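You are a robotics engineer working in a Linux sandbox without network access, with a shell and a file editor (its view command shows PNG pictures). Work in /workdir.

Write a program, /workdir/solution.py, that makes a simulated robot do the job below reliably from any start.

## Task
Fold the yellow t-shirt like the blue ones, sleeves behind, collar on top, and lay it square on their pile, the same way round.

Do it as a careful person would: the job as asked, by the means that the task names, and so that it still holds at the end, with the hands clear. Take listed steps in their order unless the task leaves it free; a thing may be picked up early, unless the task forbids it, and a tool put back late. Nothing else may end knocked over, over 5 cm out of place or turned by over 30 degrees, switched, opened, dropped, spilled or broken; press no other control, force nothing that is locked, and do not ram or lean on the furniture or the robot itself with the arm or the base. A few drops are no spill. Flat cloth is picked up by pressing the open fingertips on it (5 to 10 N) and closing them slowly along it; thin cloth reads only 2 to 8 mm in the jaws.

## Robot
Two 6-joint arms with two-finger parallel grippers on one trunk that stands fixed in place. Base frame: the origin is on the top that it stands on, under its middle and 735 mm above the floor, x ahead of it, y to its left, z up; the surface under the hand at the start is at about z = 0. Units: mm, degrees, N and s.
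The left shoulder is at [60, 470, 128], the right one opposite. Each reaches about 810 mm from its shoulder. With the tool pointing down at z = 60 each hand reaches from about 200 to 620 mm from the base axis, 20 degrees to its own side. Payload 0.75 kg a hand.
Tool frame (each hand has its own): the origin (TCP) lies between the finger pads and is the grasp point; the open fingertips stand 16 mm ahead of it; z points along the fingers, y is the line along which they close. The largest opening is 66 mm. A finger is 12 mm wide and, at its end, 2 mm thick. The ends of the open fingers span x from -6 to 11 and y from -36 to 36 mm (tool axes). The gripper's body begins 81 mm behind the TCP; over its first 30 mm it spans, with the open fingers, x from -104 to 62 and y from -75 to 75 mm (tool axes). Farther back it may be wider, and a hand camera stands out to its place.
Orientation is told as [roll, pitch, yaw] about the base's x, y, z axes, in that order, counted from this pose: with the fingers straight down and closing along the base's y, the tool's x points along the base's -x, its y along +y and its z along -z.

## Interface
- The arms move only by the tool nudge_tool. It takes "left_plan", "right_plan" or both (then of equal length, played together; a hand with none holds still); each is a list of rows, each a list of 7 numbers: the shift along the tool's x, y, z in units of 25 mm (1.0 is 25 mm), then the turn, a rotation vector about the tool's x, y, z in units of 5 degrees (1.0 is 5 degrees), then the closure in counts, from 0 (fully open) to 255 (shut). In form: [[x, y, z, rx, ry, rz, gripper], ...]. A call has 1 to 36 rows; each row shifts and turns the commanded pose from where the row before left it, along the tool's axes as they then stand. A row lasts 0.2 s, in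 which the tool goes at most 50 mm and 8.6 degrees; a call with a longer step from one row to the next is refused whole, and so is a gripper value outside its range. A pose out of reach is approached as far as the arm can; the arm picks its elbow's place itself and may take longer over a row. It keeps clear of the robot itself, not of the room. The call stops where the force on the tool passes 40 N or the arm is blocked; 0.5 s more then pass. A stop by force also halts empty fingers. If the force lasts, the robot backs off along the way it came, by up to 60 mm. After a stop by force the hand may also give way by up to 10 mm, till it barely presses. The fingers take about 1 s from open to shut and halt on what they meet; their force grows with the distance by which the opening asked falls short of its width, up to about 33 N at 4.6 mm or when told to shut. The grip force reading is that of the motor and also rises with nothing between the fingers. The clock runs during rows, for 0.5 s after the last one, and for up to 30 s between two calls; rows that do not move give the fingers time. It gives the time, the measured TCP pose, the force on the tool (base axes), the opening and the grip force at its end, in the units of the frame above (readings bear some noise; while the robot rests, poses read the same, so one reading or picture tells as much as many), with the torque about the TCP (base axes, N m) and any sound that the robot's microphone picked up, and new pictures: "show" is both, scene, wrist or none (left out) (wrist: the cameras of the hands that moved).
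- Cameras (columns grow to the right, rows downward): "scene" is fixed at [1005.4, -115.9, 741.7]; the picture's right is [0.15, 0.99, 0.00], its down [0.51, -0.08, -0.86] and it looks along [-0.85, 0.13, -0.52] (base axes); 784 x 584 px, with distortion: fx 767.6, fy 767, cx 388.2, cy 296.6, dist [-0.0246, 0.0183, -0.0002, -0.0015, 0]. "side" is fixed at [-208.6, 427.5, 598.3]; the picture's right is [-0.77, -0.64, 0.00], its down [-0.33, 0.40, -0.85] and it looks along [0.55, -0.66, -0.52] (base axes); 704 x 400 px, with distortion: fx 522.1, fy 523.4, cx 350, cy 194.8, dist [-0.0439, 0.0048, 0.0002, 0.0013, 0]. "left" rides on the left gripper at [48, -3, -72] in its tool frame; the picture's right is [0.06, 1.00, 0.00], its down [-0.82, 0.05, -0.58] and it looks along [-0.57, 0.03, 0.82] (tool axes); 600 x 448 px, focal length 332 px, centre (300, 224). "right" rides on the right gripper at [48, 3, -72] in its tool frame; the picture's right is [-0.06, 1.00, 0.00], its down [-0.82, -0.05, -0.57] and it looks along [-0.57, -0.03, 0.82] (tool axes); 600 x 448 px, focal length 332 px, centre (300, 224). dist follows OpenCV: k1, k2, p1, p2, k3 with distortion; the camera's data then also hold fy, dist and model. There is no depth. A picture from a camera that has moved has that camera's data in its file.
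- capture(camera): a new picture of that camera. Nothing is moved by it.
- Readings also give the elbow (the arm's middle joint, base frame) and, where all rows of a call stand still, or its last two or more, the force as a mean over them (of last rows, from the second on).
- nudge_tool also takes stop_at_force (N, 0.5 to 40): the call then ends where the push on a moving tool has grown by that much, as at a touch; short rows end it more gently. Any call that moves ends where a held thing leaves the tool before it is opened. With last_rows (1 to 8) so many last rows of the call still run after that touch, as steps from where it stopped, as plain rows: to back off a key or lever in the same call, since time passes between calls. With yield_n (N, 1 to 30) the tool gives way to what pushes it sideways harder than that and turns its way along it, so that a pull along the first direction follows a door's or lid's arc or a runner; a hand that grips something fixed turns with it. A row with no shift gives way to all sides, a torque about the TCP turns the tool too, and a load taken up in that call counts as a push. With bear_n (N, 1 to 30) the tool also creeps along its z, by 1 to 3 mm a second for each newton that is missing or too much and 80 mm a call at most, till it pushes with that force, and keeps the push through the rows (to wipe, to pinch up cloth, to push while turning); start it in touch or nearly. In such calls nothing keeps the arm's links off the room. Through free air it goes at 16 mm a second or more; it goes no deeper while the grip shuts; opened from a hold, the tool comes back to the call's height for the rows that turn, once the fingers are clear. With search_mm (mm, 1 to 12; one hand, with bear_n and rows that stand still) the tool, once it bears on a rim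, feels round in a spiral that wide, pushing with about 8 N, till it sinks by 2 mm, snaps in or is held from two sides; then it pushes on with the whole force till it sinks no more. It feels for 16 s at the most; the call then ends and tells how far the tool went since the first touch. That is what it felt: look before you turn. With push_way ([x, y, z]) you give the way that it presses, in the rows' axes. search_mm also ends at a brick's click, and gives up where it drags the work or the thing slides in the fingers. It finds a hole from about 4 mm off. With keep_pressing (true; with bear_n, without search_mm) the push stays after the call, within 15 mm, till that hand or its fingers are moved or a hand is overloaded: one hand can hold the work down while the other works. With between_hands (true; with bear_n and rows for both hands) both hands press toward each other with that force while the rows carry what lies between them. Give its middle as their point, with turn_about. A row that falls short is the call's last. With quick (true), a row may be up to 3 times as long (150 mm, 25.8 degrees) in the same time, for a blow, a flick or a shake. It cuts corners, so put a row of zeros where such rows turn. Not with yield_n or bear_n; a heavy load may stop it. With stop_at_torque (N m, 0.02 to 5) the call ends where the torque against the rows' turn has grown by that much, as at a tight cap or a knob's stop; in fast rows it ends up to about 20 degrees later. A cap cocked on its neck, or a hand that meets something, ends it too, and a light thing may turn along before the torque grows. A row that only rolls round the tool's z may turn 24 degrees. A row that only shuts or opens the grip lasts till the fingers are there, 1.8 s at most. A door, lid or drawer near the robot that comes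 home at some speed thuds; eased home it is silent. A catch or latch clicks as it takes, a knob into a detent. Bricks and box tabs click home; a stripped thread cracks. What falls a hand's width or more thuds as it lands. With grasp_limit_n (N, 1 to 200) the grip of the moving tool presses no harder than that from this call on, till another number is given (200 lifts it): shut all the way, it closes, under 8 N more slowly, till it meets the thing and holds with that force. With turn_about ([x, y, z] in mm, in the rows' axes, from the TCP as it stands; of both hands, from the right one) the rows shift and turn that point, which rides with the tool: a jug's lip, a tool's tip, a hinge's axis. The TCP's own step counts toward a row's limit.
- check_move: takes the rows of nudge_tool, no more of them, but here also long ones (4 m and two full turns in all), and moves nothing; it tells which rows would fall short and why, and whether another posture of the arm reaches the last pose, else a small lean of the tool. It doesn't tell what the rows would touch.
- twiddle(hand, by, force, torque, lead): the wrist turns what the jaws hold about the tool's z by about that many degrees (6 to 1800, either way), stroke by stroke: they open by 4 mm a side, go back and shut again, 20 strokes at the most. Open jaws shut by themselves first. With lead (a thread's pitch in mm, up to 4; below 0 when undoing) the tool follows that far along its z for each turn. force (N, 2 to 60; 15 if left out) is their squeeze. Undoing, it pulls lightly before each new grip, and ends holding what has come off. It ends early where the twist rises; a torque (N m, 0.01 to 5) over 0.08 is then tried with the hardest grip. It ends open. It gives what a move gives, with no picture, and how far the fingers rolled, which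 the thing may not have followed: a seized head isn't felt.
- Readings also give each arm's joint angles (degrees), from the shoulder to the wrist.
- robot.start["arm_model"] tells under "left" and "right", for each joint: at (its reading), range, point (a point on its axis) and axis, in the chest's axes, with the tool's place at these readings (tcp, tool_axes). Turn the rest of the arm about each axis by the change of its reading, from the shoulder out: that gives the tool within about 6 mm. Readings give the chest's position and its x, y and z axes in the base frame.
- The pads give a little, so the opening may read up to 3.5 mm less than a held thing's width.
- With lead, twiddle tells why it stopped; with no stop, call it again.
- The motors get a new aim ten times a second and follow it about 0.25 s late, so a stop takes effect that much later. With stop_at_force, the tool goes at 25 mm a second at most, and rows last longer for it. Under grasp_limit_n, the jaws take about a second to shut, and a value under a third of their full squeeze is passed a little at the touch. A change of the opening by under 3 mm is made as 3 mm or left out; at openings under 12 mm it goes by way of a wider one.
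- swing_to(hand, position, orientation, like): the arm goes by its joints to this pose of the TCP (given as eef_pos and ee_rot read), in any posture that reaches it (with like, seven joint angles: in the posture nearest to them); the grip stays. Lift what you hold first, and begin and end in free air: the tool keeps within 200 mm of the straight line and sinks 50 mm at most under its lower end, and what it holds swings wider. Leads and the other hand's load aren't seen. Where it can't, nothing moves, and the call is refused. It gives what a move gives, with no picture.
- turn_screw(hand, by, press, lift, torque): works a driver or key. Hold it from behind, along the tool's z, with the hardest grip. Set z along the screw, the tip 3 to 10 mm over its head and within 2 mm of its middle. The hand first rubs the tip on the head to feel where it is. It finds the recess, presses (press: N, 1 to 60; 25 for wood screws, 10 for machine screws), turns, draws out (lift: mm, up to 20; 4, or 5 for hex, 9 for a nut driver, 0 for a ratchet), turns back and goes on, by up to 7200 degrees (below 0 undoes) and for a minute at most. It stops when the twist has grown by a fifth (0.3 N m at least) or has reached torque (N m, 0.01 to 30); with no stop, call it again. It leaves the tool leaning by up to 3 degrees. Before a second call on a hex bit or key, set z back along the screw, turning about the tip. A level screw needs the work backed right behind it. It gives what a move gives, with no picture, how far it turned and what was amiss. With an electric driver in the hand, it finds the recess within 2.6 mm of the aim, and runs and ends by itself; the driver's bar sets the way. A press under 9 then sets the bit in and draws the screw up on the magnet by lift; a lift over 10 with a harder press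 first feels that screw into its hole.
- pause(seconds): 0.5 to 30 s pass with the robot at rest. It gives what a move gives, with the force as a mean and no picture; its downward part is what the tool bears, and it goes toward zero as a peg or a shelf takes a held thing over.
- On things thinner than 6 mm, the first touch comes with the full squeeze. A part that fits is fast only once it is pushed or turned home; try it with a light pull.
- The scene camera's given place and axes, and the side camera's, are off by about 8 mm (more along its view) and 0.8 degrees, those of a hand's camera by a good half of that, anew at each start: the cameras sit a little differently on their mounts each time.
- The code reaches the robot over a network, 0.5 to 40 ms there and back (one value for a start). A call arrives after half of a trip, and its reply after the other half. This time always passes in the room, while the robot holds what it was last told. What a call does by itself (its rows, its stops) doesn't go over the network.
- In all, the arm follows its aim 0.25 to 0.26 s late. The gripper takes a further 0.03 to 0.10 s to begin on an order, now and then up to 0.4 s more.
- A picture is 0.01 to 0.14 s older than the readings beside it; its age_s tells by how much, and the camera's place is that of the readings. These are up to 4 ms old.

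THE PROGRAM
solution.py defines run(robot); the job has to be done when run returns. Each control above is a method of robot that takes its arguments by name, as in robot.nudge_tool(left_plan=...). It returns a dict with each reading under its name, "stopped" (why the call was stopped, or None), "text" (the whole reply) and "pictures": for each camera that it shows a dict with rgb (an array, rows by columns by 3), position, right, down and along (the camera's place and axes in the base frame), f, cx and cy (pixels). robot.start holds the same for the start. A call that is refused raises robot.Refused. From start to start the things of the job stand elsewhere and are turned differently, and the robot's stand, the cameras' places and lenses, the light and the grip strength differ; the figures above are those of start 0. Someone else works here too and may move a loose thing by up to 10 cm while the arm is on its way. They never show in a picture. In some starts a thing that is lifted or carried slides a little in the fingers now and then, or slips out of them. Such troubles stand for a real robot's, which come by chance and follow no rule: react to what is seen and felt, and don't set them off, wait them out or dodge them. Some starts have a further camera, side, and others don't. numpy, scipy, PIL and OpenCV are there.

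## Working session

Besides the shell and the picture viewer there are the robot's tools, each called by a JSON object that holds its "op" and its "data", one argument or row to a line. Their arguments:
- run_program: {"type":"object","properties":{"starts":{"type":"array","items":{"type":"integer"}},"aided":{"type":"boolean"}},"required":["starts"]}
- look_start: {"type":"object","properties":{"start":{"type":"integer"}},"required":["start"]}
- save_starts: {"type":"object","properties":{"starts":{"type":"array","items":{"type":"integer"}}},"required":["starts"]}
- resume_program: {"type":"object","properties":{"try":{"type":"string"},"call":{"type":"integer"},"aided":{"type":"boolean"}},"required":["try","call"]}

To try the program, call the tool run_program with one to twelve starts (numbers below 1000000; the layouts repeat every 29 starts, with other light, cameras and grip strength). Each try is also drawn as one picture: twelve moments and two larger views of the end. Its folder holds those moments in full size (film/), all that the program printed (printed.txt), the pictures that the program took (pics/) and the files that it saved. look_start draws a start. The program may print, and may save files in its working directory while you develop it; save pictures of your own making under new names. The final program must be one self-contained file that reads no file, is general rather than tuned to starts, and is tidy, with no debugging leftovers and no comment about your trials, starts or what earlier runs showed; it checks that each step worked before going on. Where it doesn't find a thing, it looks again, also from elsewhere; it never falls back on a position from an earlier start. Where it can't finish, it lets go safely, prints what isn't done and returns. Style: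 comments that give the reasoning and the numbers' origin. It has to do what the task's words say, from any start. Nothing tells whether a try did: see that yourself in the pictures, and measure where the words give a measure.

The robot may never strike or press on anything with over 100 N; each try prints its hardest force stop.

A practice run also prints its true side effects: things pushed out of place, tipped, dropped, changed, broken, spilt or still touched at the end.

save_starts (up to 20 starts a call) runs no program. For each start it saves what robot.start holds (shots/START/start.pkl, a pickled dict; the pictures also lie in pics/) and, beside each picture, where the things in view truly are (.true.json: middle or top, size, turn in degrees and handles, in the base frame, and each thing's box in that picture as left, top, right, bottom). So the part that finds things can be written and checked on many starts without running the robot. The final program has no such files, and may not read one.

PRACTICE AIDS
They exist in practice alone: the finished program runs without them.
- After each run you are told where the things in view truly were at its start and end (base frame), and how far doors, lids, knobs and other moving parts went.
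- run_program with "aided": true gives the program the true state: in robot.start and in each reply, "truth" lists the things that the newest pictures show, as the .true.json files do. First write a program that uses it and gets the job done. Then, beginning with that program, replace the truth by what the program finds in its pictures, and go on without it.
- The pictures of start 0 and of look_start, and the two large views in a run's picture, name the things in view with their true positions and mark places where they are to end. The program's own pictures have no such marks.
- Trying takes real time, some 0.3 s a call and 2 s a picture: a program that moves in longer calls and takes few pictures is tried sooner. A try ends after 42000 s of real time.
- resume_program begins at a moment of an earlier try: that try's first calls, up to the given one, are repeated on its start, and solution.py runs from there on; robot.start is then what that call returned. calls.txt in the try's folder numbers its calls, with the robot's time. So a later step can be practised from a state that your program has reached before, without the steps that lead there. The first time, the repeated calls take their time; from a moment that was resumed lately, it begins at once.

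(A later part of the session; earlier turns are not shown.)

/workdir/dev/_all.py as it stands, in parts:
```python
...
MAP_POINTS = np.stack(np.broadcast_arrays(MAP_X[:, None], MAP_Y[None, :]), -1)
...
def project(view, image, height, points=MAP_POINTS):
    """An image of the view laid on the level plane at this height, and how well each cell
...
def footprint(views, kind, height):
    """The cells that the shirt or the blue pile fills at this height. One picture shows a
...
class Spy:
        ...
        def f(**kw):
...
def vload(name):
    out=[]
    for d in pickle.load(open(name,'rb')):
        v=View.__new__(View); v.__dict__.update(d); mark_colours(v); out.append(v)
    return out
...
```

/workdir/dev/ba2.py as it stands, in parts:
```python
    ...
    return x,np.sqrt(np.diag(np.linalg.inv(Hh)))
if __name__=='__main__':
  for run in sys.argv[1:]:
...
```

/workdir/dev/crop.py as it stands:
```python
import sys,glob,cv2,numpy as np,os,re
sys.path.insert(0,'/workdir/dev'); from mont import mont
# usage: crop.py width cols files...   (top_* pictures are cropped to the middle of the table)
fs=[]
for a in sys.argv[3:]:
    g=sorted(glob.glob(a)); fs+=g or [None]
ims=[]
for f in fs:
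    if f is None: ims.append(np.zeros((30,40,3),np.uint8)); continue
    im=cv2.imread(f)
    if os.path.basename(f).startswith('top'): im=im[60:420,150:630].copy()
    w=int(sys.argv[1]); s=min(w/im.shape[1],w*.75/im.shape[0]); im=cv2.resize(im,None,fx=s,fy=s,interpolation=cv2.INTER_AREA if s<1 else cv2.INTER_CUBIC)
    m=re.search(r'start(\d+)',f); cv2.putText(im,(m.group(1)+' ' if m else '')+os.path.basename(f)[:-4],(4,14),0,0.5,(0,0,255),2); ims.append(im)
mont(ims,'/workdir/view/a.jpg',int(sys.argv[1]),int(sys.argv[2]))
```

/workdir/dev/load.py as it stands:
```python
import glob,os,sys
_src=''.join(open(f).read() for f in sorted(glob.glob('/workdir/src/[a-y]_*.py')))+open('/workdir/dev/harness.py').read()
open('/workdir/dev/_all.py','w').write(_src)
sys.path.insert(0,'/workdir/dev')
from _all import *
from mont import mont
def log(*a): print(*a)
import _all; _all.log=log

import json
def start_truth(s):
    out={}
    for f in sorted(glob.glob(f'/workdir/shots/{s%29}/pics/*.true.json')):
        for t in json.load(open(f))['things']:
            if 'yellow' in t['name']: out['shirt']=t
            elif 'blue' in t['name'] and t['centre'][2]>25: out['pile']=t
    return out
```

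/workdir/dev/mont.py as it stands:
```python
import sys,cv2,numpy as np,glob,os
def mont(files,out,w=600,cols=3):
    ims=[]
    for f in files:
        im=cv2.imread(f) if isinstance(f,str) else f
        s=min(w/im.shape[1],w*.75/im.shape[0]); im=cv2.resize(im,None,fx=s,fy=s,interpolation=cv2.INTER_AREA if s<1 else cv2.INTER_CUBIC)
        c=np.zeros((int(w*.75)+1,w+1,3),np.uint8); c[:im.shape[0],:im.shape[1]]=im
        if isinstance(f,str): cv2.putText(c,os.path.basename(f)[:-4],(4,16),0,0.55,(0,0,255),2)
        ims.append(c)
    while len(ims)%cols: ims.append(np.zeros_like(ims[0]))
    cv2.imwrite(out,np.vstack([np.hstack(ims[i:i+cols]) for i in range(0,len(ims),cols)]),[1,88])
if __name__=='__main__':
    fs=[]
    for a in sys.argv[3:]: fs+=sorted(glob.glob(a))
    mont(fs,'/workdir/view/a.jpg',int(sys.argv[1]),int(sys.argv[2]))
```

{"op": "run_program", "data": {
  "starts": [0,1,3,4,8,9,10,11,13,19,20,26],
  "aided": true
}}

```text
start 0: the program ran to its end; ended at 89 s after 58 calls; force stops 0; side effects: none; picture: runs/010_start0/film.png
truly, at the start (base frame, mm): yellow t-shirt middle [210.0, -41.0, 31.0], its own corners (two of the hem, then the upper outer ends) [[180.0, -57.0, 8.0], [206.0, -60.0, 1.0], [280.0, -119.0, 1.0], [169.0, 54.0, 2.0]], the middle of its top edge [251.0, -18.0, 2.0], 21% lying open; folded blue t-shirt middle [271.0, -322.0, 31.0], turned -55.0 degrees; folded blue t-shirt middle [274.0, -322.0, 10.0], turned -56.0 degrees
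truly, at the end (base frame, mm): yellow t-shirt middle [298.0, 41.0, 7.0], its own corners (two of the hem, then the upper outer ends) [[536.0, 124.0, 12.0], [504.0, -70.0, 29.0], [193.0, -50.0, 1.0], [222.0, 152.0, 1.0]], the middle of its top edge [101.0, 91.0, 2.0], 74% lying open; folded blue t-shirt middle [271.0, -322.0, 31.0], turned -55.0 degrees; folded blue t-shirt middle [274.0, -322.0, 10.0], turned -56.0 degrees

start 1: the program ran to its end; ended at 77 s after 56 calls; force stops 0; side effects: none; picture: runs/010_start1/film.png
truly, at the start (base frame, mm): yellow t-shirt middle [304.0, 53.0, 31.0], its own corners (two of the hem, then the upper outer ends) [[338.0, 52.0, 8.0], [316.0, 68.0, 1.0], [278.0, 153.0, 1.0], [295.0, -51.0, 2.0]], the middle of its top edge [257.0, 51.0, 2.0], 21% lying open; folded blue t-shirt middle [315.0, 444.0, 31.0], turned 82.0 degrees; folded blue t-shirt middle [313.0, 446.0, 10.0], turned 81.0 degrees
truly, at the end (base frame, mm): yellow t-shirt middle [361.0, -76.0, 17.0], its own corners (two of the hem, then the upper outer ends) [[148.0, -128.0, 2.0], [315.0, -169.0, 9.0], [414.0, -48.0, 1.0], [349.0, -97.0, 1.0]], the middle of its top edge [541.0, -89.0, 2.0], 39% lying open; folded blue t-shirt middle [315.0, 444.0, 31.0], turned 82.0 degrees; folded blue t-shirt middle [313.0, 446.0, 10.0], turned 81.0 degrees

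start 3: the program crashed; ended at 71 s after 48 calls; force stops 0; side effects: child tee is still touched; picture: runs/010_start3/film.png
truly, at the start (base frame, mm): yellow t-shirt middle [149.0, 183.0, 31.0], its own corners (two of the hem, then the upper outer ends) [[120.0, 166.0, 8.0], [146.0, 164.0, 1.0], [221.0, 107.0, 1.0], [106.0, 277.0, 2.0]], the middle of its top edge [190.0, 207.0, 2.0], 22% lying open; folded blue t-shirt middle [167.0, -238.0, 31.0], turned -70.0 degrees; folded blue t-shirt middle [170.0, -239.0, 10.0], turned -71.0 degrees
truly, at the end (base frame, mm): yellow t-shirt middle [297.0, 73.0, 7.0], its own corners (two of the hem, then the upper outer ends) [[505.0, 159.0, 12.0], [458.0, -84.0, 26.0], [176.0, -82.0, 7.0], [241.0, 232.0, 1.0]], the middle of its top edge [100.0, 97.0, 2.0], 77% lying open; folded blue t-shirt middle [170.0, -239.0, 10.0], turned -71.0 degrees; folded blue t-shirt middle [167.0, -238.0, 31.0], turned -70.0 degrees
Traceback (most recent call last):
  File "solution.py", line 923, in run
    spread(robot,arms,pile,edge,grips,opening,True,near if pile.frame.origin[1]>0 else far,'b',force,rows)
    ~~~~~~^^^^^^^^^^^^^^^^^^^^^^^^^^^^^^^^^^^^^^^^^^^^^^^^^^^^^^^^^^^^^^^^^^^^^^^^^^^^^^^^^^^^^^^^^^^^^^^^
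  File "solution.py", line 905, in spread
    p.follow(arms,4); snap(robot,tag+'laid',HANDS)
    ~~~~~~~~^^^^^^^^
  File "solution.py", line 707, in follow
    raise Trouble(arms.state["stopped"] or "a hand fell short of its path")
<run_path>.Trouble: stopped in row 11 (left hand): the arm was blocked (forearm on something outside); the commanded pose is now the measured one

start 4: the program ran to its end; ended at 86 s after 56 calls; force stops 0; side effects: none; picture: runs/010_start4/film.png
truly, at the start (base frame, mm): yellow t-shirt middle [321.0, 76.0, 31.0], its own corners (two of the hem, then the upper outer ends) [[354.0, 82.0, 8.0], [330.0, 93.0, 1.0], [280.0, 172.0, 1.0], [328.0, -27.0, 2.0]], the middle of its top edge [274.0, 68.0, 2.0], 22% lying open; folded blue t-shirt middle [321.0, 482.0, 31.0], turned 55.0 degrees; folded blue t-shirt middle [320.0, 485.0, 10.0], turned 54.0 degrees
truly, at the end (base frame, mm): yellow t-shirt middle [315.0, 13.0, 9.0], its own corners (two of the hem, then the upper outer ends) [[117.0, -127.0, 8.0], [102.0, 128.0, 17.0], [425.0, 200.0, 6.0], [386.0, -153.0, 32.0]], the middle of its top edge [516.0, 10.0, 2.0], 75% lying open; folded blue t-shirt middle [321.0, 482.0, 31.0], turned 55.0 degrees; folded blue t-shirt middle [320.0, 485.0, 10.0], turned 54.0 degrees

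start 8: the program ran to its end; ended at 89 s after 60 calls; force stops 0; side effects: none; picture: runs/010_start8/film.png
truly, at the start (base frame, mm): yellow t-shirt middle [364.0, -190.0, 31.0], its own corners (two of the hem, then the upper outer ends) [[397.0, -193.0, 8.0], [377.0, -176.0, 1.0], [344.0, -88.0, 1.0], [349.0, -293.0, 2.0]], the middle of its top edge [317.0, -189.0, 2.0], 22% lying open; folded blue t-shirt middle [254.0, 247.0, 31.0], turned 56.0 degrees; folded blue t-shirt middle [253.0, 251.0, 10.0], turned 55.0 degrees
truly, at the end (base frame, mm): yellow t-shirt middle [297.0, -68.0, 8.0], its own corners (two of the hem, then the upper outer ends) [[84.0, -182.0, 2.0], [92.0, 51.0, 13.0], [369.0, 98.0, 1.0], [394.0, -210.0, 1.0]], the middle of its top edge [488.0, -72.0, 2.0], 79% lying open; folded blue t-shirt middle [254.0, 247.0, 31.0], turned 56.0 degrees; folded blue t-shirt middle [253.0, 251.0, 10.0], turned 55.0 degrees

start 9: the program ran to its end; ended at 92 s after 58 calls; force stops 0; side effects: none; picture: runs/010_start9/film.png
truly, at the start (base frame, mm): yellow t-shirt middle [205.0, 213.0, 31.0], its own corners (two of the hem, then the upper outer ends) [[171.0, 216.0, 8.0], [192.0, 199.0, 1.0], [224.0, 111.0, 1.0], [221.0, 316.0, 2.0]], the middle of its top edge [252.0, 211.0, 2.0], 21% lying open; folded blue t-shirt middle [161.0, -188.0, 31.0], turned -112.0 degrees; folded blue t-shirt middle [163.0, -191.0, 10.0], turned -113.0 degrees
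truly, at the end (base frame, mm): yellow t-shirt middle [281.0, 104.0, 5.0], its own corners (two of the hem, then the upper outer ends) [[543.0, 166.0, 12.0], [448.0, -111.0, 13.0], [153.0, 8.0, 1.0], [234.0, 286.0, 1.0]], the middle of its top edge [95.0, 165.0, 2.0], 89% lying open; folded blue t-shirt middle [161.0, -188.0, 31.0], turned -112.0 degrees; folded blue t-shirt middle [163.0, -191.0, 10.0], turned -113.0 degrees

start 10: the program ran to its end; ended at 92 s after 59 calls; force stops 0; side effects: none; picture: runs/010_start10/film.png
truly, at the start (base frame, mm): yellow t-shirt middle [216.0, 73.0, 31.0], its own corners (two of the hem, then the upper outer ends) [[192.0, 50.0, 8.0], [218.0, 54.0, 1.0], [305.0, 18.0, 1.0], [151.0, 153.0, 2.0]], the middle of its top edge [249.0, 106.0, 2.0], 22% lying open; folded blue t-shirt middle [249.0, -233.0, 31.0], turned -102.0 degrees; folded blue t-shirt middle [251.0, -236.0, 10.0], turned -103.0 degrees
truly, at the end (base frame, mm): yellow t-shirt middle [320.0, 92.0, 7.0], its own corners (two of the hem, then the upper outer ends) [[517.0, 150.0, 11.0], [488.0, -78.0, 21.0], [163.0, -22.0, 24.0], [285.0, 238.0, 1.0]], the middle of its top edge [130.0, 149.0, 7.0], 80% lying open; folded blue t-shirt middle [249.0, -233.0, 31.0], turned -102.0 degrees; folded blue t-shirt middle [251.0, -236.0, 10.0], turned -103.0 degrees

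start 11: the program ran to its end; ended at 78 s after 60 calls; force stops 0; side effects: none; picture: runs/010_start11/film.png
truly, at the start (base frame, mm): yellow t-shirt middle [291.0, -48.0, 31.0], its own corners (two of the hem, then the upper outer ends) [[321.0, -32.0, 8.0], [294.0, -29.0, 1.0], [221.0, 29.0, 1.0], [332.0, -142.0, 2.0]], the middle of its top edge [250.0, -71.0, 2.0], 21% lying open; folded blue t-shirt middle [286.0, 370.0, 31.0], turned 113.0 degrees; folded blue t-shirt middle [283.0, 371.0, 10.0], turned 112.0 degrees
truly, at the end (base frame, mm): yellow t-shirt middle [362.0, -98.0, 15.0], its own corners (two of the hem, then the upper outer ends) [[113.0, -136.0, 2.0], [336.0, -194.0, 7.0], [491.0, -82.0, 1.0], [354.0, -40.0, 1.0]], the middle of its top edge [507.0, -177.0, 1.0], 38% lying open; folded blue t-shirt middle [286.0, 370.0, 31.0], turned 113.0 degrees; folded blue t-shirt middle [283.0, 371.0, 10.0], turned 112.0 degrees

start 13: the program ran to its end; ended at 90 s after 60 calls; force stops 0; side effects: none; picture: runs/010_start13/film.png
truly, at the start (base frame, mm): yellow t-shirt middle [131.0, 150.0, 31.0], its own corners (two of the hem, then the upper outer ends) [[98.0, 147.0, 8.0], [121.0, 134.0, 1.0], [167.0, 52.0, 1.0], [130.0, 254.0, 2.0]], the middle of its top edge [178.0, 156.0, 2.0], 21% lying open; folded blue t-shirt middle [152.0, -234.0, 31.0], turned -66.0 degrees; folded blue t-shirt middle [156.0, -235.0, 10.0], turned -67.0 degrees
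truly, at the end (base frame, mm): yellow t-shirt middle [288.0, 92.0, 9.0], its own corners (two of the hem, then the upper outer ends) [[509.0, 127.0, 16.0], [448.0, -13.0, 4.0], [151.0, -4.0, 3.0], [271.0, 230.0, 1.0]], the middle of its top edge [101.0, 158.0, 2.0], 71% lying open; folded blue t-shirt middle [152.0, -234.0, 31.0], turned -66.0 degrees; folded blue t-shirt middle [156.0, -235.0, 10.0], turned -67.0 degrees

start 19: the program ran to its end; ended at 85 s after 58 calls; force stops 0; side effects: none; picture: runs/010_start19/film.png
truly, at the start (base frame, mm): yellow t-shirt middle [313.0, 55.0, 31.0], its own corners (two of the hem, then the upper outer ends) [[343.0, 70.0, 8.0], [317.0, 74.0, 1.0], [245.0, 134.0, 1.0], [352.0, -41.0, 2.0]], the middle of its top edge [272.0, 33.0, 2.0], 22% lying open; folded blue t-shirt middle [380.0, 393.0, 31.0], turned 91.0 degrees; folded blue t-shirt middle [377.0, 396.0, 10.0], turned 90.0 degrees
truly, at the end (base frame, mm): yellow t-shirt middle [300.0, -6.0, 7.0], its own corners (two of the hem, then the upper outer ends) [[98.0, -110.0, 17.0], [105.0, 72.0, 13.0], [418.0, 146.0, 30.0], [426.0, -137.0, 15.0]], the middle of its top edge [490.0, -16.0, 3.0], 77% lying open; folded blue t-shirt middle [380.0, 393.0, 31.0], turned 91.0 degrees; folded blue t-shirt middle [377.0, 396.0, 10.0], turned 90.0 degrees

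start 20: the program ran to its end; ended at 78 s after 56 calls; force stops 0; side effects: none; picture: runs/010_start20/film.png
truly, at the start (base frame, mm): yellow t-shirt middle [257.0, -32.0, 31.0], its own corners (two of the hem, then the upper outer ends) [[291.0, -33.0, 8.0], [269.0, -17.0, 1.0], [231.0, 69.0, 1.0], [248.0, -136.0, 2.0]], the middle of its top edge [210.0, -33.0, 2.0], 22% lying open; folded blue t-shirt middle [303.0, 320.0, 31.0], turned 112.0 degrees; folded blue t-shirt middle [300.0, 321.0, 10.0], turned 110.0 degrees
truly, at the end (base frame, mm): yellow t-shirt middle [307.0, -13.0, 9.0], its own corners (two of the hem, then the upper outer ends) [[125.0, -123.0, 16.0], [97.0, 103.0, 11.0], [378.0, 189.0, 9.0], [418.0, -174.0, 32.0]], the middle of its top edge [511.0, -11.0, 2.0], 73% lying open; folded blue t-shirt middle [303.0, 320.0, 31.0], turned 112.0 degrees; folded blue t-shirt middle [300.0, 321.0, 10.0], turned 110.0 degrees

start 26: the program ran to its end; ended at 78 s after 57 calls; force stops 0; side effects: none; picture: runs/010_start26/film.png
truly, at the start (base frame, mm): yellow t-shirt middle [127.0, 161.0, 31.0], its own corners (two of the hem, then the upper outer ends) [[94.0, 150.0, 8.0], [120.0, 143.0, 1.0], [181.0, 72.0, 1.0], [104.0, 261.0, 2.0]], the middle of its top edge [171.0, 176.0, 2.0], 21% lying open; folded blue t-shirt middle [179.0, -118.0, 31.0], turned -89.0 degrees
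truly, at the end (base frame, mm): yellow t-shirt middle [323.0, 138.0, 5.0], its own corners (two of the hem, then the upper outer ends) [[590.0, 157.0, 7.0], [446.0, -99.0, 12.0], [188.0, 51.0, 1.0], [314.0, 326.0, 1.0]], the middle of its top edge [153.0, 238.0, 2.0], 90% lying open; folded blue t-shirt middle [179.0, -118.0, 31.0], turned -89.0 degrees; folded blue t-shirt middle [182.0, -120.0, 10.0], turned -90.0 degrees
```

```bash
cd /workdir && python3 dev/crop.py 480 4 'runs/010_start*/top_2.jpg' && cp view/a.jpg view/b.jpg && python3 dev/crop.py 480 4 'runs/010_start*/top_1.jpg'; for d in runs/010_start*; do echo $d $(grep -E "^(VAR|taut|pinch)" $d/log.txt | sed -E 's/np.float64//g; s/\} \{.*/}/; s/(\.[0-9])[0-9]+/\1/g' | tr '\n' ' '); done; cut -c1-230 runs/010_start9/log.txt | grep "^  c"
```

```text
runs/010_start0 VAR (3, 20, 1) pinch {'left': 2.8, 'right': 4.3} taut 204.1 pinch {'right': 2.8, 'left': 1.9} taut 212.2
runs/010_start1 VAR (2, 14, 1) pinch {'left': 4.0, 'right': 2.2} taut 203.4 pinch {'left': 0.0, 'right': 4.2} taut 188.2
runs/010_start10 VAR (3, 20, 1) pinch {'left': 1.9, 'right': 3.4} taut 217.4 pinch {'right': 1.9, 'left': 2.5} taut 237.2
runs/010_start11 VAR (3, 14, 1) pinch {'left': 3.1, 'right': 2.2} taut 208.2 pinch {'right': 2.2, 'left': 0.8} taut 222.1
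runs/010_start13 VAR (2, 20, 1) pinch {'left': 2.1, 'right': 2.5} taut 216.4 pinch {'right': 1.9, 'left': 1.9} taut 193.0
runs/010_start19 VAR (3, 28, 2) pinch {'right': 2.8, 'left': 3.4} taut 214.9 pinch {'left': 2.2, 'right': 3.4} taut 239.0
runs/010_start20 VAR (5, 20, 1) pinch {'right': 2.2, 'left': 3.8} taut 210.4 pinch {'left': 1.9, 'right': 1.9} taut 218.4
runs/010_start26 VAR (3, 20, 1) pinch {'right': 3.4, 'left': 2.2} taut 217.4 pinch {'left': 1.7, 'right': 1.6} taut 259.1
runs/010_start3 VAR (5, 28, 1) pinch {'right': 3.0, 'left': 1.9} taut 214.6 pinch {'left': 2.7, 'right': 3.2} taut 249.7
runs/010_start4 VAR (3, 20, 2) pinch {'right': 4.0, 'left': 6.2} taut 198.7 pinch {'left': 4.0, 'right': 4.7} taut 229.5
runs/010_start8 VAR (2, 28, 1) pinch {'left': 2.4, 'right': 2.2} taut 211.6 pinch {'left': 6.5, 'right': 3.1} taut 242.9
runs/010_start9 VAR (5, 14, 2) pinch {'right': 3.9, 'left': 2.7} taut 215.6 pinch {'left': 5.3, 'right': 2.0} taut 256.4
  c1 t=6.1 (+6.1 sim, 4 real) 27  l:[245, 162, 417] F[-1, 6, -7] w66.0 r:[245, -159, 411] F[1, 0, -5] w66.0 
  c4 t=7.9 (+1.8 sim, 1 real) 6  l:[348, 278, 386] F[-4, 5, -7] w66.0 r:[342, -281, 389] F[-4, -6, -8] w66.0 
  c8 t=13.8 (+5.9 sim, 4 real) 15  l:[152, 310, 127] F[3, -5, 2] w66.0 r:[235, 93, 123] F[-5, -15, -2] w66.0 
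  c9 t=14.8 (+1.0 sim, 1 real) 2  l:[149, 307, 54] F[1, -1, 3] w40.0 r:[230, 102, 57] F[0, 2, 4] w40.0 
  c10 t=15.5 (+0.7 sim, 4 real) 1  l:[148, 309, 29] F[0, -1, 4] w40.0 r:[228, 99, 29] F[0, 0, 3] w40.0 
  c11 t=16.4 (+0.9 sim, 12 real) 2 {'bear_n': 6.0} l:[148, 309, 26] F[0, 0, 5] w40.0 r:[229, 100, 23] F[0, -1, 3] w40.0 
  c12 t=22.6 (+6.2 sim, 147 real) 2 {'bear_n': 6.0} l:[149, 310, 18] F[0, -1, 6] w2.7 r:[229, 104, 19] F[-2, -7, 9] w3.9 
  c15 t=26.8 (+4.2 sim, 80 real) 18  l:[325, 117, 424] F[-6, 7, -10] w2.7 r:[322, -112, 421] F[5, 11, 11] w3.7 
  c17 t=27.6 (+0.8 sim, 13 real) 1 {'bear_n': 5, 'push_way': [0.9226301765615502, 0.15674592691679956, -0.35239788832085206]} l:[326, 117, 424] F[-2, 3, -3] w2.7 
  c20 t=35.8 (+8.2 sim, 146 real) 36  l:[241, 202, 112] F[3, -7, 0] w2.6 r:[211, 4, 128] F[-1, -1, 4] w3.6 
  c21 t=37.9 (+2.1 sim, 50 real) 7  l:[136, 216, 27] F[2, -2, 3] w2.7 r:[108, 25, 33] F[-1, -6, 1] w3.6 
  c24 t=39.5 (+1.6 sim, 30 real) 1  l:[136, 217, 27] F[0, -2, 1] w29.8 r:[108, 26, 32] F[2, 9, 1] w29.6 
  c25 t=40.7 (+1.2 sim, 25 real) 3  l:[116, 230, 121] F[1, -2, -6] w65.6 r:[97, 23, 111] F[1, 4, -6] w65.6 
  c26 t=45.1 (+4.4 sim, 5 real) 19  l:[247, 161, 422] F[-3, 5, -8] w65.6 r:[243, -170, 425] F[3, 5, 8] w65.6 
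  c29 t=47.0 (+1.9 sim, 2 real) 6  l:[346, 279, 387] F[-2, 2, -3] w65.6 r:[344, -283, 385] F[-4, -5, -7] w65.6 
  c33 t=51.3 (+4.3 sim, 3 real) 13  l:[394, 231, 127] F[1, -1, 4] w65.6 r:[359, -45, 129] F[-8, -12, -3] w65.6 
  c34 t=52.2 (+0.9 sim, 1 real) 2  l:[392, 229, 49] F[1, -1, 4] w24.5 r:[355, -34, 56] F[1, 1, 3] w24.1 
  c35 t=53.0 (+0.8 sim, 7 real) 1  l:[390, 227, 28] F[1, -2, 4] w24.5 r:[352, -38, 33] F[2, 2, 5] w24.1 
  c36 t=53.8 (+0.8 sim, 14 real) 1  l:[389, 228, 26] F[-1, 0, 1] w24.5 r:[355, -40, 30] F[0, 0, 4] w24.1 
  c37 t=54.7 (+0.9 sim, 18 real) 2 {'bear_n': 6.0} l:[389, 228, 23] F[1, -2, 4] w24.5 r:[355, -40, 24] F[1, 2, 4] w24.1 
  c38 t=65.2 (+10.5 sim, 196 real) 2 {'bear_n': 6.0} l:[391, 227, 17] F[2, 0, 9] w5.3 r:[356, -38, 19] F[-3, -4, 9] w2.0 
  c41 t=69.5 (+4.3 sim, 50 real) 18  l:[330, 135, 444] F[2, -1, -3] w0.9 r:[324, -135, 446] F[0, 1, -4] w1.9 
  c43 t=70.3 (+0.8 sim, 4 real) 1 {'bear_n': 5, 'push_way': [0.8516096776126406, 0.21348643443906015, -0.47873217910120786]} l:[330, 137, 447] F[3, -5, 3] w0.9 
  c46 t=78.6 (+8.3 sim, 59 real) 36  l:[304, 231, 247] F[-6, 5, -4] w0.9 r:[224, -5, 256] F[1, 2, 5] w1.9 
  c47 t=81.7 (+3.1 sim, 26 real) 12  l:[536, 146, 26] F[-16, 8, 0] w0.9 r:[461, -89, 37] F[2, 2, 2] w1.9 
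  c50 t=83.3 (+1.6 sim, 12 real) 1  l:[538, 146, 26] F[7, -2, 2] w29.9 r:[461, -89, 36] F[-6, -3, 0] w29.9 
  c51 t=85.0 (+1.7 sim, 10 real) 6  l:[540, 142, 111] F[16, -11, 2] w66.0 r:[462, -97, 104] F[1, 0, -5] w66.0 
  c52 t=89.6 (+4.6 sim, 4 real) 20  l:[239, 162, 425] F[4, -6, 6] w66.0 r:[236, -166, 429] F[2, 6, 8] w66.0 
  c55 t=91.6 (+2.0 sim, 1 real) 6  l:[346, 284, 387] F[-2, 2, -1] w66.0 r:[345, -284, 386] F[-1, -2, -2] w66.0 
```

View /workdir/view/a.jpg

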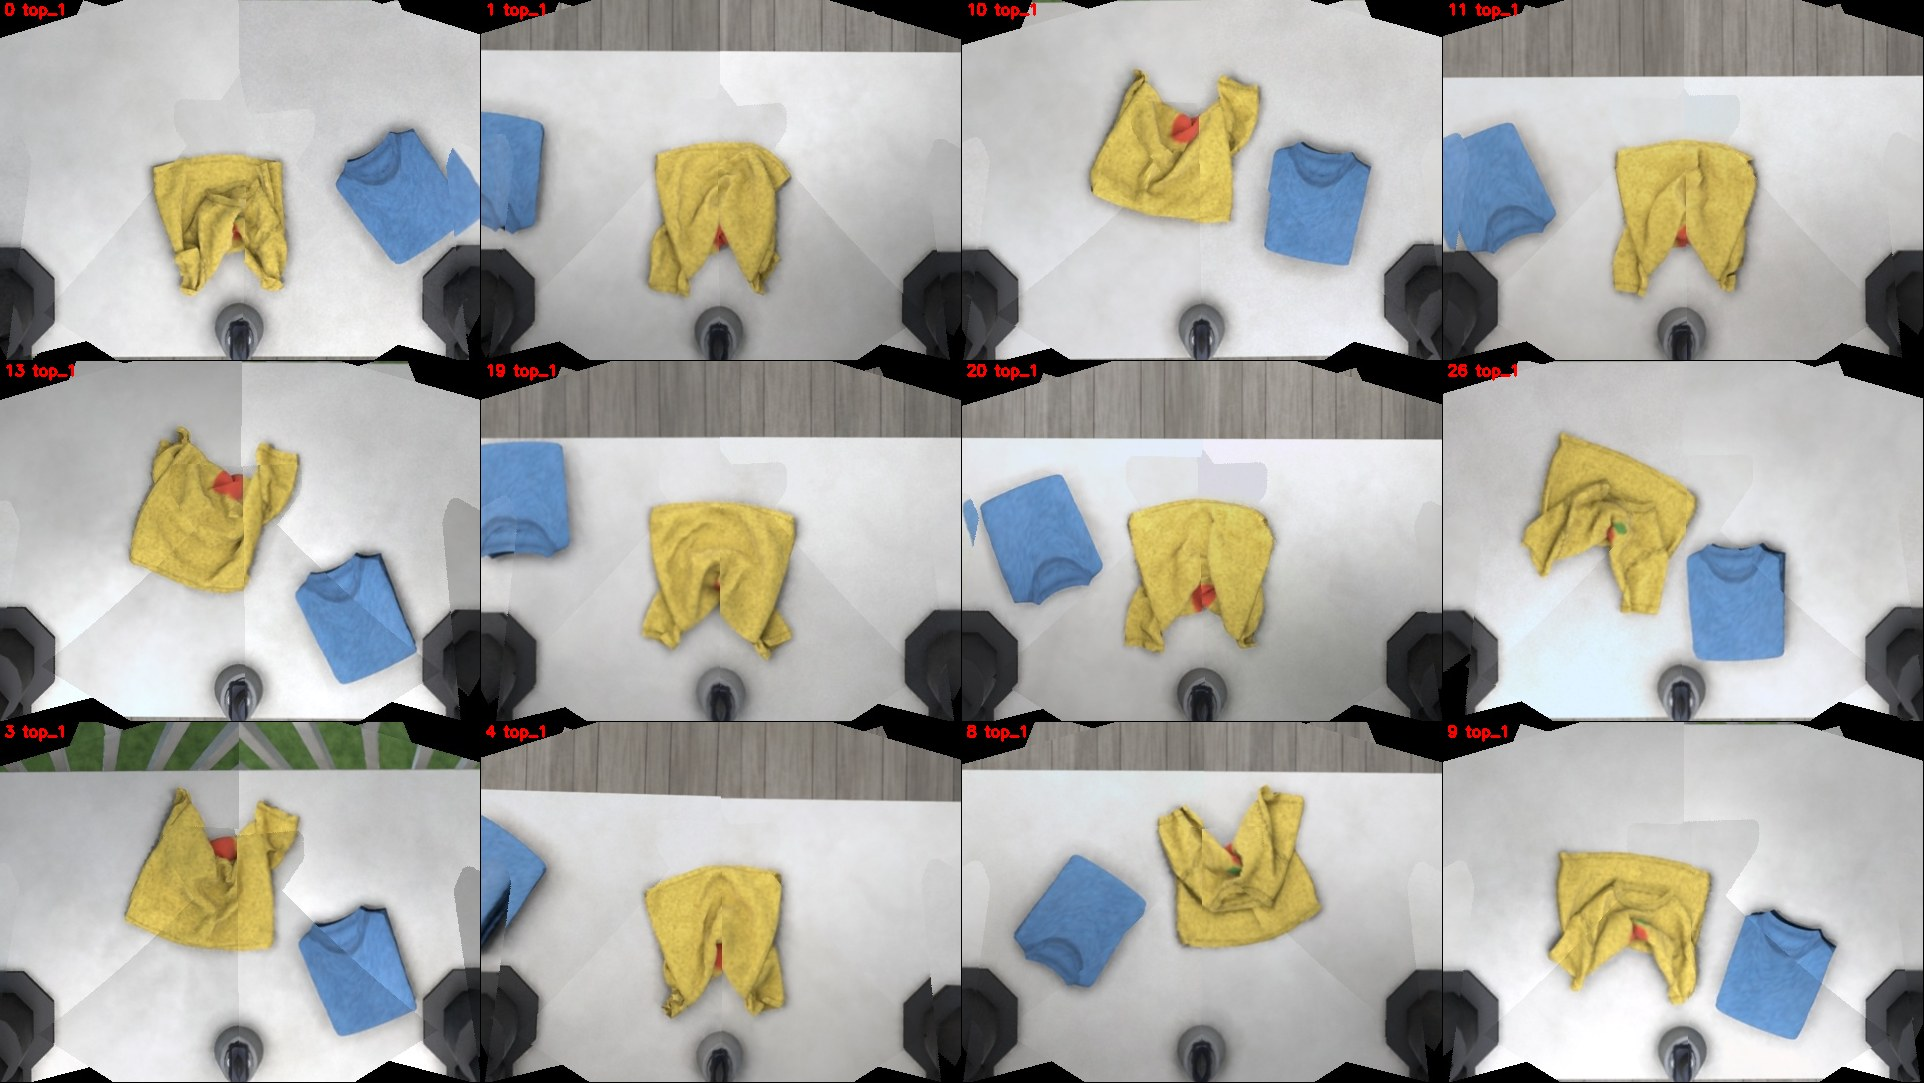

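View /workdir/view/b.jpg

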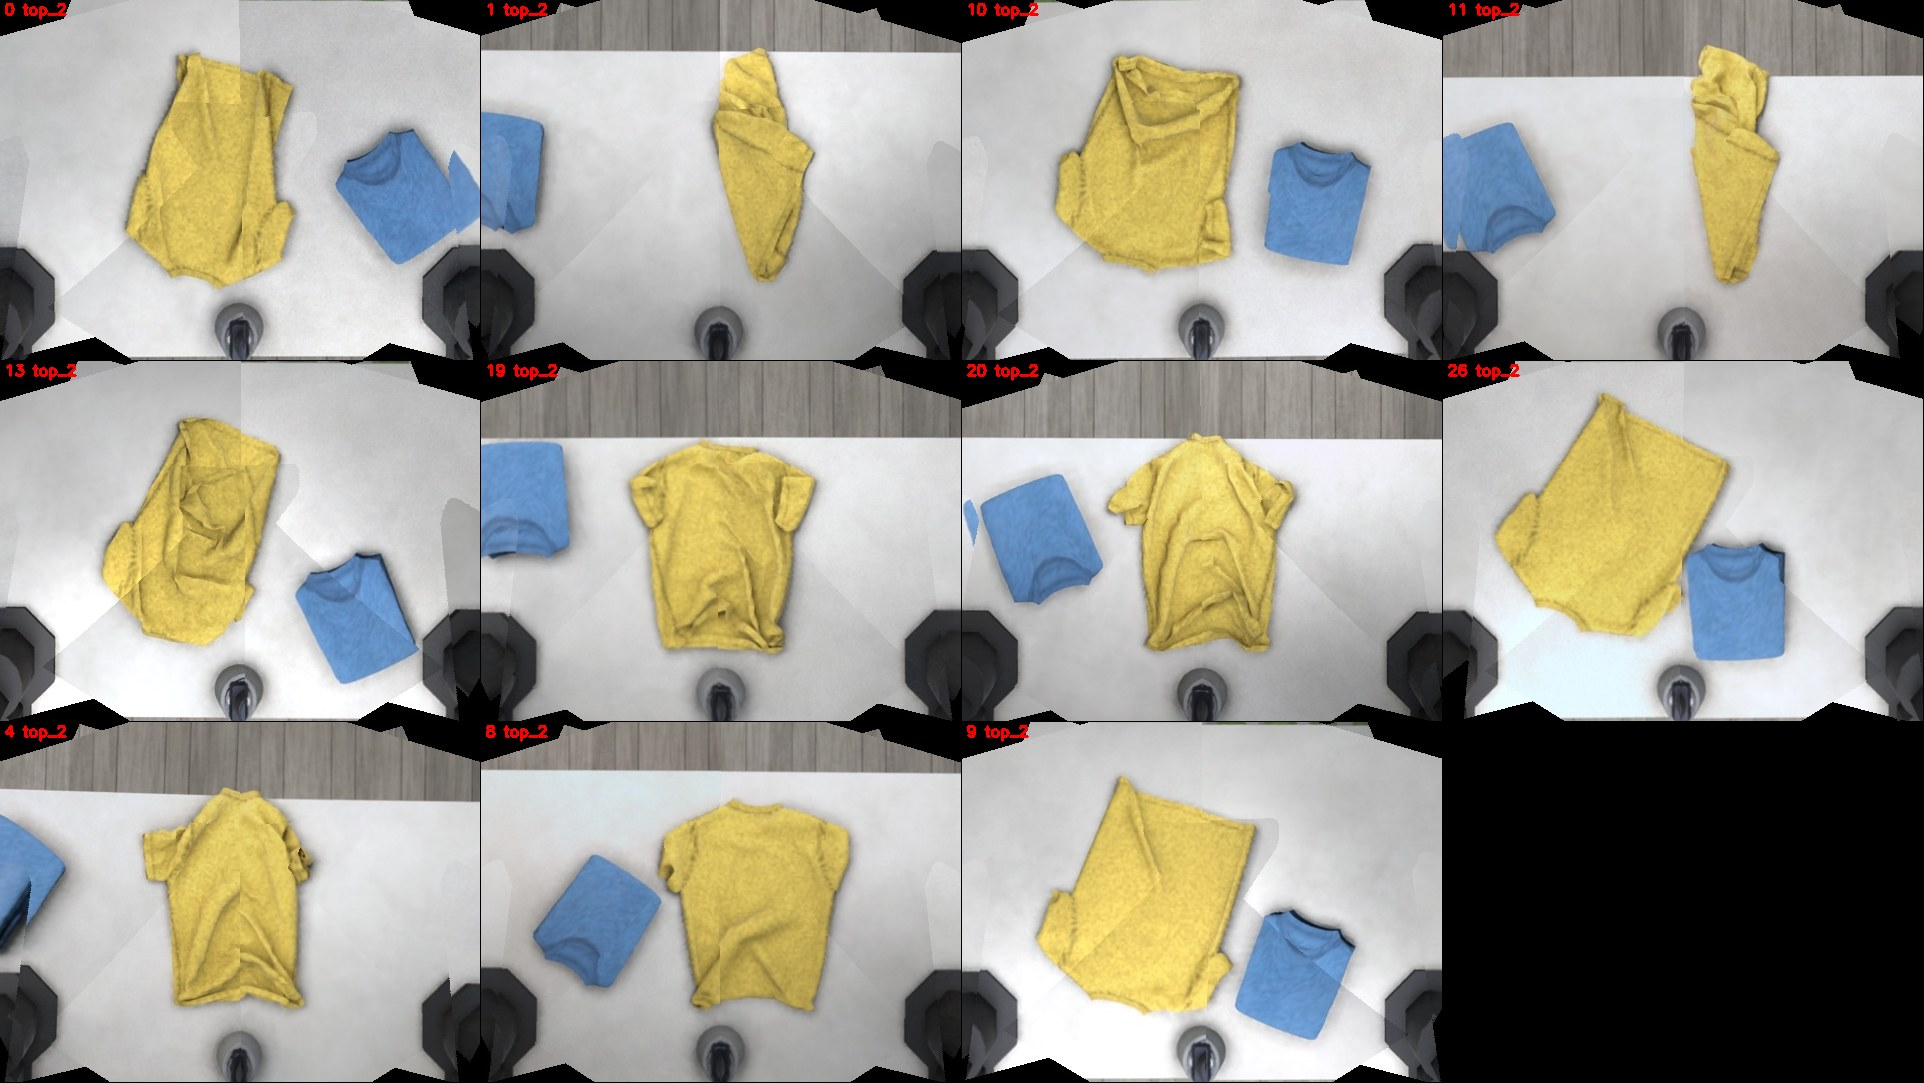

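```bash
cd /workdir && tail -4 runs/010_start3/log.txt | cut -c1-330; ls runs/010_start3/film runs/010_start3/*.jpg | tr '\n' ' '; python3 dev/crop.py 640 3 'runs/010_start3/film/1[12]*' 'runs/010_start3/*btaut*' 'runs/010_start9/*blaid*' 'runs/010_start9/*bpinch*' 'runs/010_start9/*btaut_side*'; grep -h "bear_n': 6" runs/010_start{0,8,4,3}/log.txt | cut -c1-150
```

```text
spot 4.565285011590699 [510.  45.] 170.0
plan 58.78540337148481
  c47 t=68.5 (+8.3 sim, 109 real) 36  l:[348, 191, 189] F[-9, 6, -4] w2.2 r:[312, -50, 196] F[-8, -10, -4] w2.7 
  c48 t=71.3 (+2.8 sim, 45 real) 11  l:[516, 162, 38] F[5, -2, 0] w2.2 r:[476, -81, 39] F[2, 1, -1] w2.7 ['the left forearm leant on something, up to 25 N', 'stops so far: 1', 'stopped in row 11 (left hand): the arm was blocked (forearm on something outside); the commanded pose is now the measured one']
runs/010_start3/s007_0_scene.jpg runs/010_start3/s015_apinch_left.jpg runs/010_start3/s016_apinch_right.jpg runs/010_start3/s018_aup_scene.jpg runs/010_start3/s020_ataut_scene.jpg runs/010_start3/s021_ataut_side.jpg runs/010_start3/s024_alaid_left.jpg runs/010_start3/s025_alaid_right.jpg runs/010_start3/s034_1_scene.jpg runs/010_start3/s040_bpinch_left.jpg runs/010_start3/s041_bpinch_right.jpg runs/010_start3/s043_bup_scene.jpg runs/010_start3/s045_btaut_scene.jpg runs/010_start3/s046_btaut_side.jpg runs/010_start3/top_0.jpg runs/010_start3/top_1.jpg  runs/010_start3/film: 00_0s.png 01_6s.png 02_15s.png 03_21s.png 04_27s.png 05_28s.png 06_45s.png 07_47s.png 08_59s.png 09_59s.png 10_69s.png 11_71s.png   c11 t=19.3 (+0.9 sim, 16 real) 2 {'bear_n': 6.0} l:[114, 8, 18] F[1, -2, 3] w40.0 r:[286, -127, 21] F[2, 1, 4] w40.0 
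  c12 t=20.8 (+1.5 sim, 37 real) 1 {'bear_n': 6.0} l:[113, 8, 15] F[0, 3, 13] w2.8 r:[286, -124, 16] F[-1, -2, 10] w4.3 
  c36 t=59.2 (+0.9 sim, 15 real) 2 {'bear_n': 6.0} l:[316, 151, 20] F[1, -1, 4] w29.4 r:[324, -69, 23] F[0, 0, 5] w30.1 
  c37 t=60.7 (+1.5 sim, 32 real) 1 {'bear_n': 6.0} l:[316, 149, 17] F[0, 0, 12] w1.9 r:[324, -68, 20] F[0, 0, 9] w2.8 
  c13 t=18.3 (+0.9 sim, 17 real) 2 {'bear_n': 6.0} l:[342, -70, 23] F[-5, 7, 2] w40.1 r:[422, -284, 31] F[-1, -1, 4] w40.1 
  c14 t=20.8 (+2.5 sim, 48 real) 1 {'bear_n': 6.0} l:[347, -79, 17] F[-6, 12, 9] w2.4 r:[424, -283, 20] F[0, 0, 8] w2.2 
  c38 t=52.8 (+0.9 sim, 15 real) 2 {'bear_n': 6.0} l:[230, 33, 23] F[1, -2, 4] w37.9 r:[288, -217, 28] F[1, 0, 4] w37.9 
  c39 t=58.4 (+5.6 sim, 114 real) 1 {'bear_n': 6.0} l:[230, 32, 18] F[-1, 0, 9] w6.5 r:[288, -216, 21] F[1, 0, 9] w3.1 
  c11 t=16.8 (+1.0 sim, 16 real) 2 {'bear_n': 6.0} l:[278, 183, 20] F[1, -1, 5] w40.0 r:[397, 3, 24] F[1, 1, 4] w40.0 
  c12 t=22.9 (+6.1 sim, 141 real) 2 {'bear_n': 6.0} l:[278, 180, 18] F[-2, 1, 8] w6.2 r:[398, 6, 21] F[-4, -6, 8] w4.0 
  c35 t=57.1 (+0.9 sim, 12 real) 2 {'bear_n': 6.0} l:[323, 150, 20] F[1, -2, 4] w29.8 r:[351, -94, 26] F[2, 0, 4] w30.1 
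  c36 t=63.2 (+6.1 sim, 107 real) 2 {'bear_n': 6.0} l:[322, 148, 18] F[-2, 3, 9] w4.0 r:[350, -92, 22] F[-4, -4, 10] w4.7 
  c13 t=19.0 (+1.1 sim, 15 real) 2 {'bear_n': 6.0} l:[38, 232, 26] F[-1, -4, 2] w40.0 r:[234, 98, 19] F[-2, -5, 3] w40.0 
  c14 t=21.3 (+2.3 sim, 46 real) 1 {'bear_n': 6.0} l:[38, 231, 20] F[0, -1, 9] w1.9 r:[234, 102, 14] F[4, 6, 10] w3.0 
  c38 t=53.7 (+0.9 sim, 14 real) 2 {'bear_n': 6.0} l:[266, 207, 23] F[0, -1, 4] w37.8 r:[221, -53, 21] F[1, 1, 4] w37.8 
  c39 t=55.2 (+1.5 sim, 33 real) 1 {'bear_n': 6.0} l:[266, 206, 21] F[-1, 0, 10] w2.7 r:[221, -51, 17] F[-2, -5, 12] w3.2 
```

View /workdir/view/a.jpg

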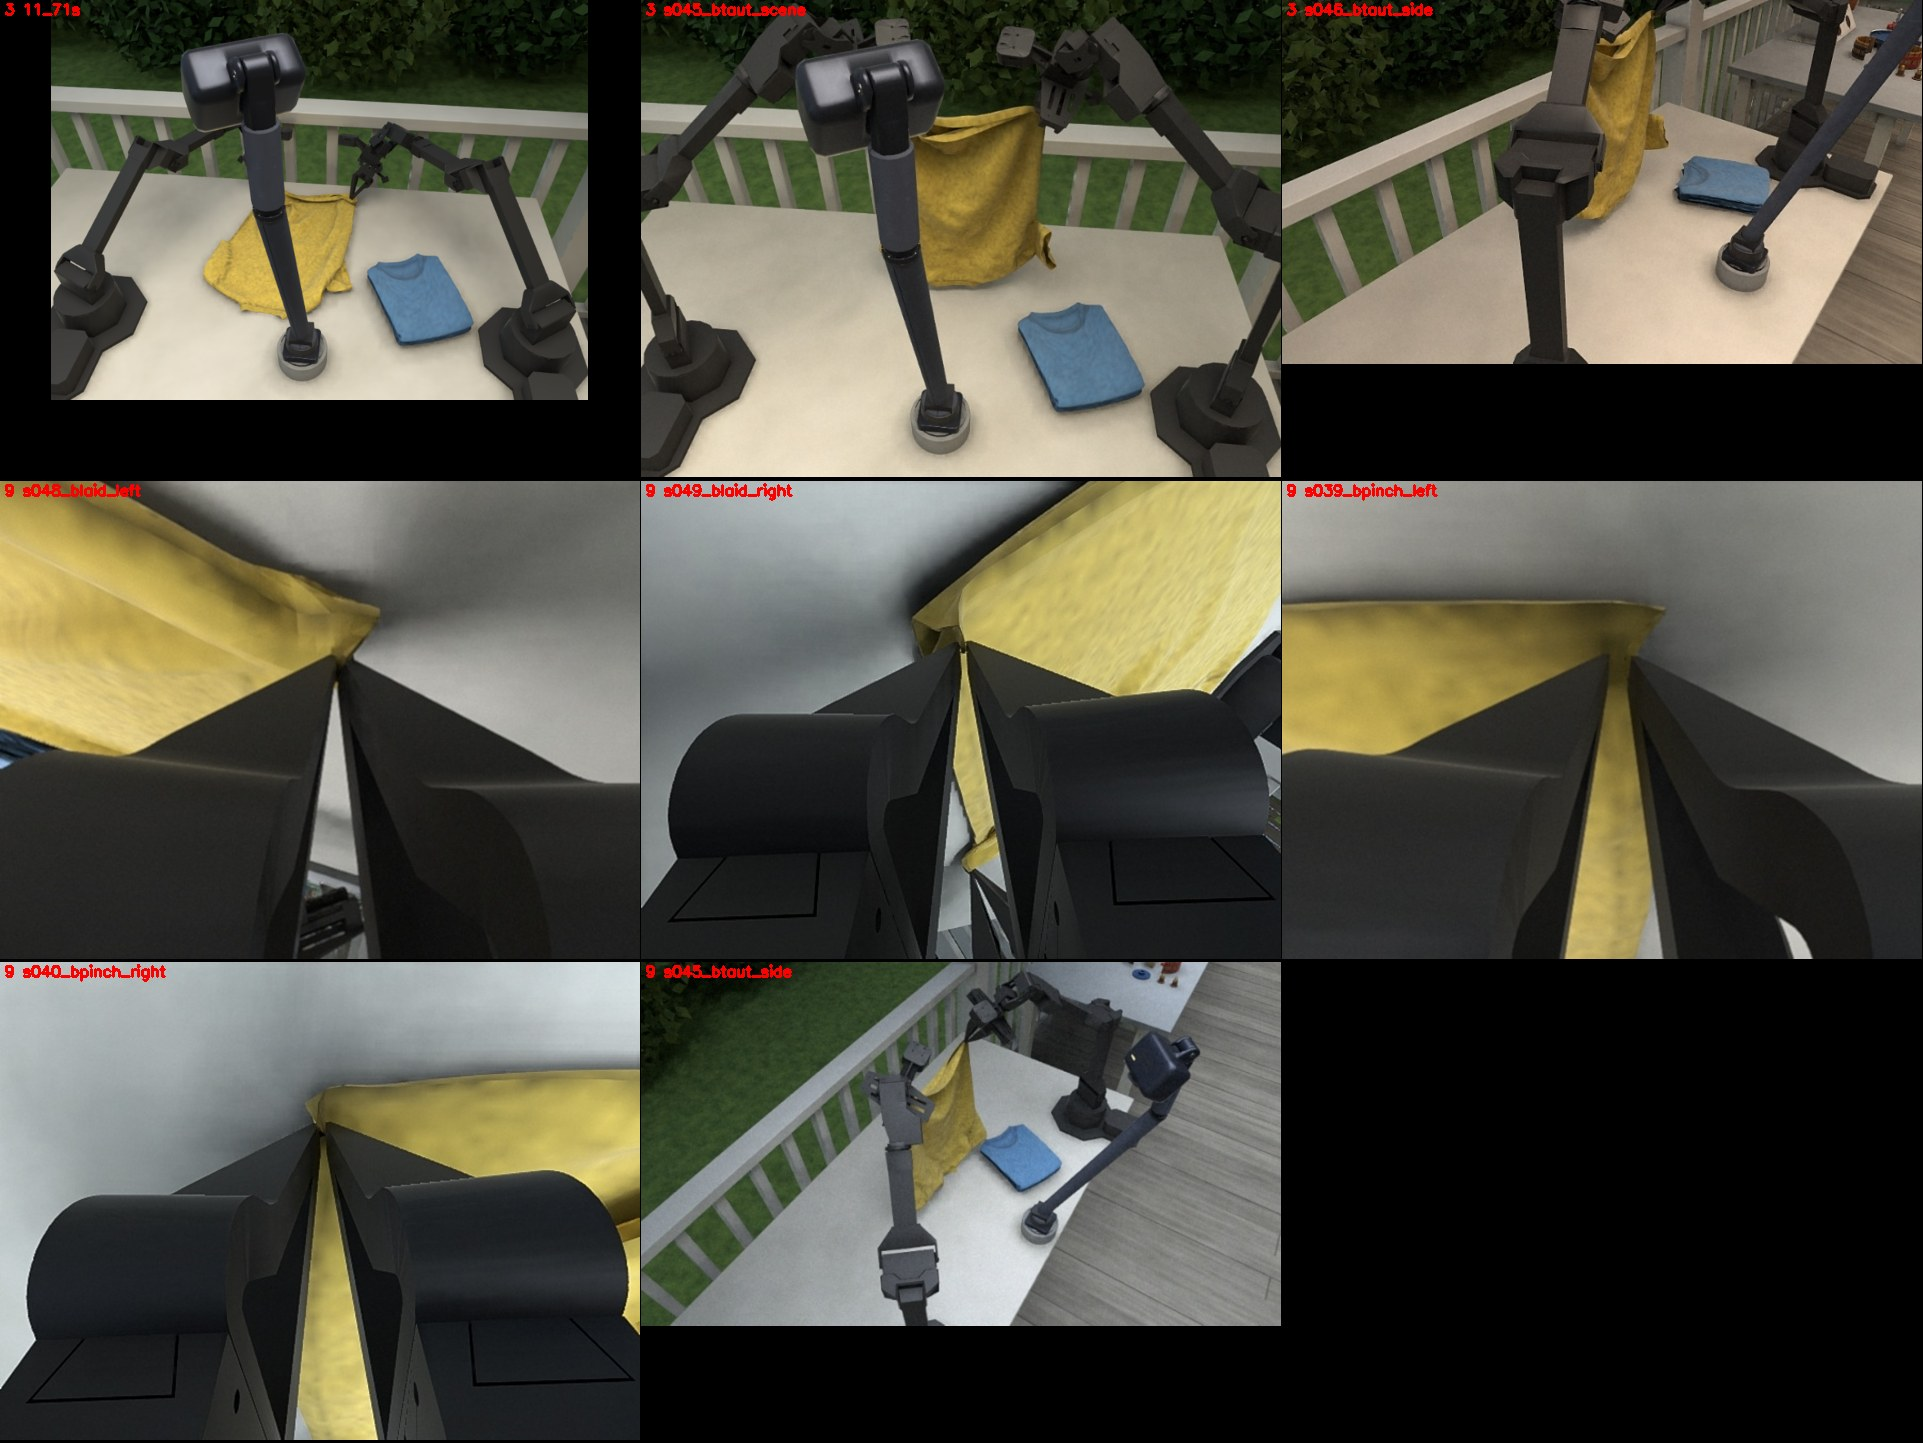

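```bash
cd /workdir && cat > dev/zoom.py <<'E'
import sys; sys.path.insert(0,'/workdir/dev')
from load import *
# zoom.py W COLS size height files...: 1 mm top views about the shirt, 50 mm ticks
def zoom(f,size,height):
    vs=vload(f); m=footprint(vs,'shirt',height); c=MAP_POINTS[m].mean(0).round(-1)
    g=np.arange(size/2,-size/2,-1.); P=np.stack(np.broadcast_arrays(c[0]+g[:,None],c[1]+g[None,:]),-1)
    col=np.zeros(P.shape[:2]+(3,),np.float32); best=np.zeros(P.shape[:2])
    for v in vs:
        laid,q=project(v,v.colour,height,P); col[q>best]=laid[q>best]; best=np.maximum(best,q)
    im=np.ascontiguousarray(np.clip(col[...,::-1]*215,0,255).astype(np.uint8))
    for a in range(0,size,50):
        for b in range(0,size,50): cv2.circle(im,(a,b),1,(255,0,0),-1)
    cv2.putText(im,f.split('_start')[1].replace('.pkl','')+' '+str(c),(4,22),0,.7,(0,0,255),2); return im
if __name__=='__main__':
    fs=[f for a in sys.argv[5:] for f in sorted(glob.glob(a))]; w=int(sys.argv[1]); cols=int(sys.argv[2])
    ims=[cv2.resize(zoom(f,int(sys.argv[3]),float(sys.argv[4])),(w,w),interpolation=cv2.INTER_AREA if w<int(sys.argv[3]) else cv2.INTER_CUBIC) for f in fs]
    while len(ims)%cols: ims.append(ims[0]*0)
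    cv2.imwrite('/workdir/view/a.jpg',np.vstack([np.hstack(ims[i:i+cols]) for i in range(0,len(ims),cols)]),[1,88])
E
python3 dev/zoom.py 600 3 600 3 runs/010_start{26,8,9,19,4}/v_2.pkl runs/009_start1/v_2.pkl
```

```text
(no output)
```

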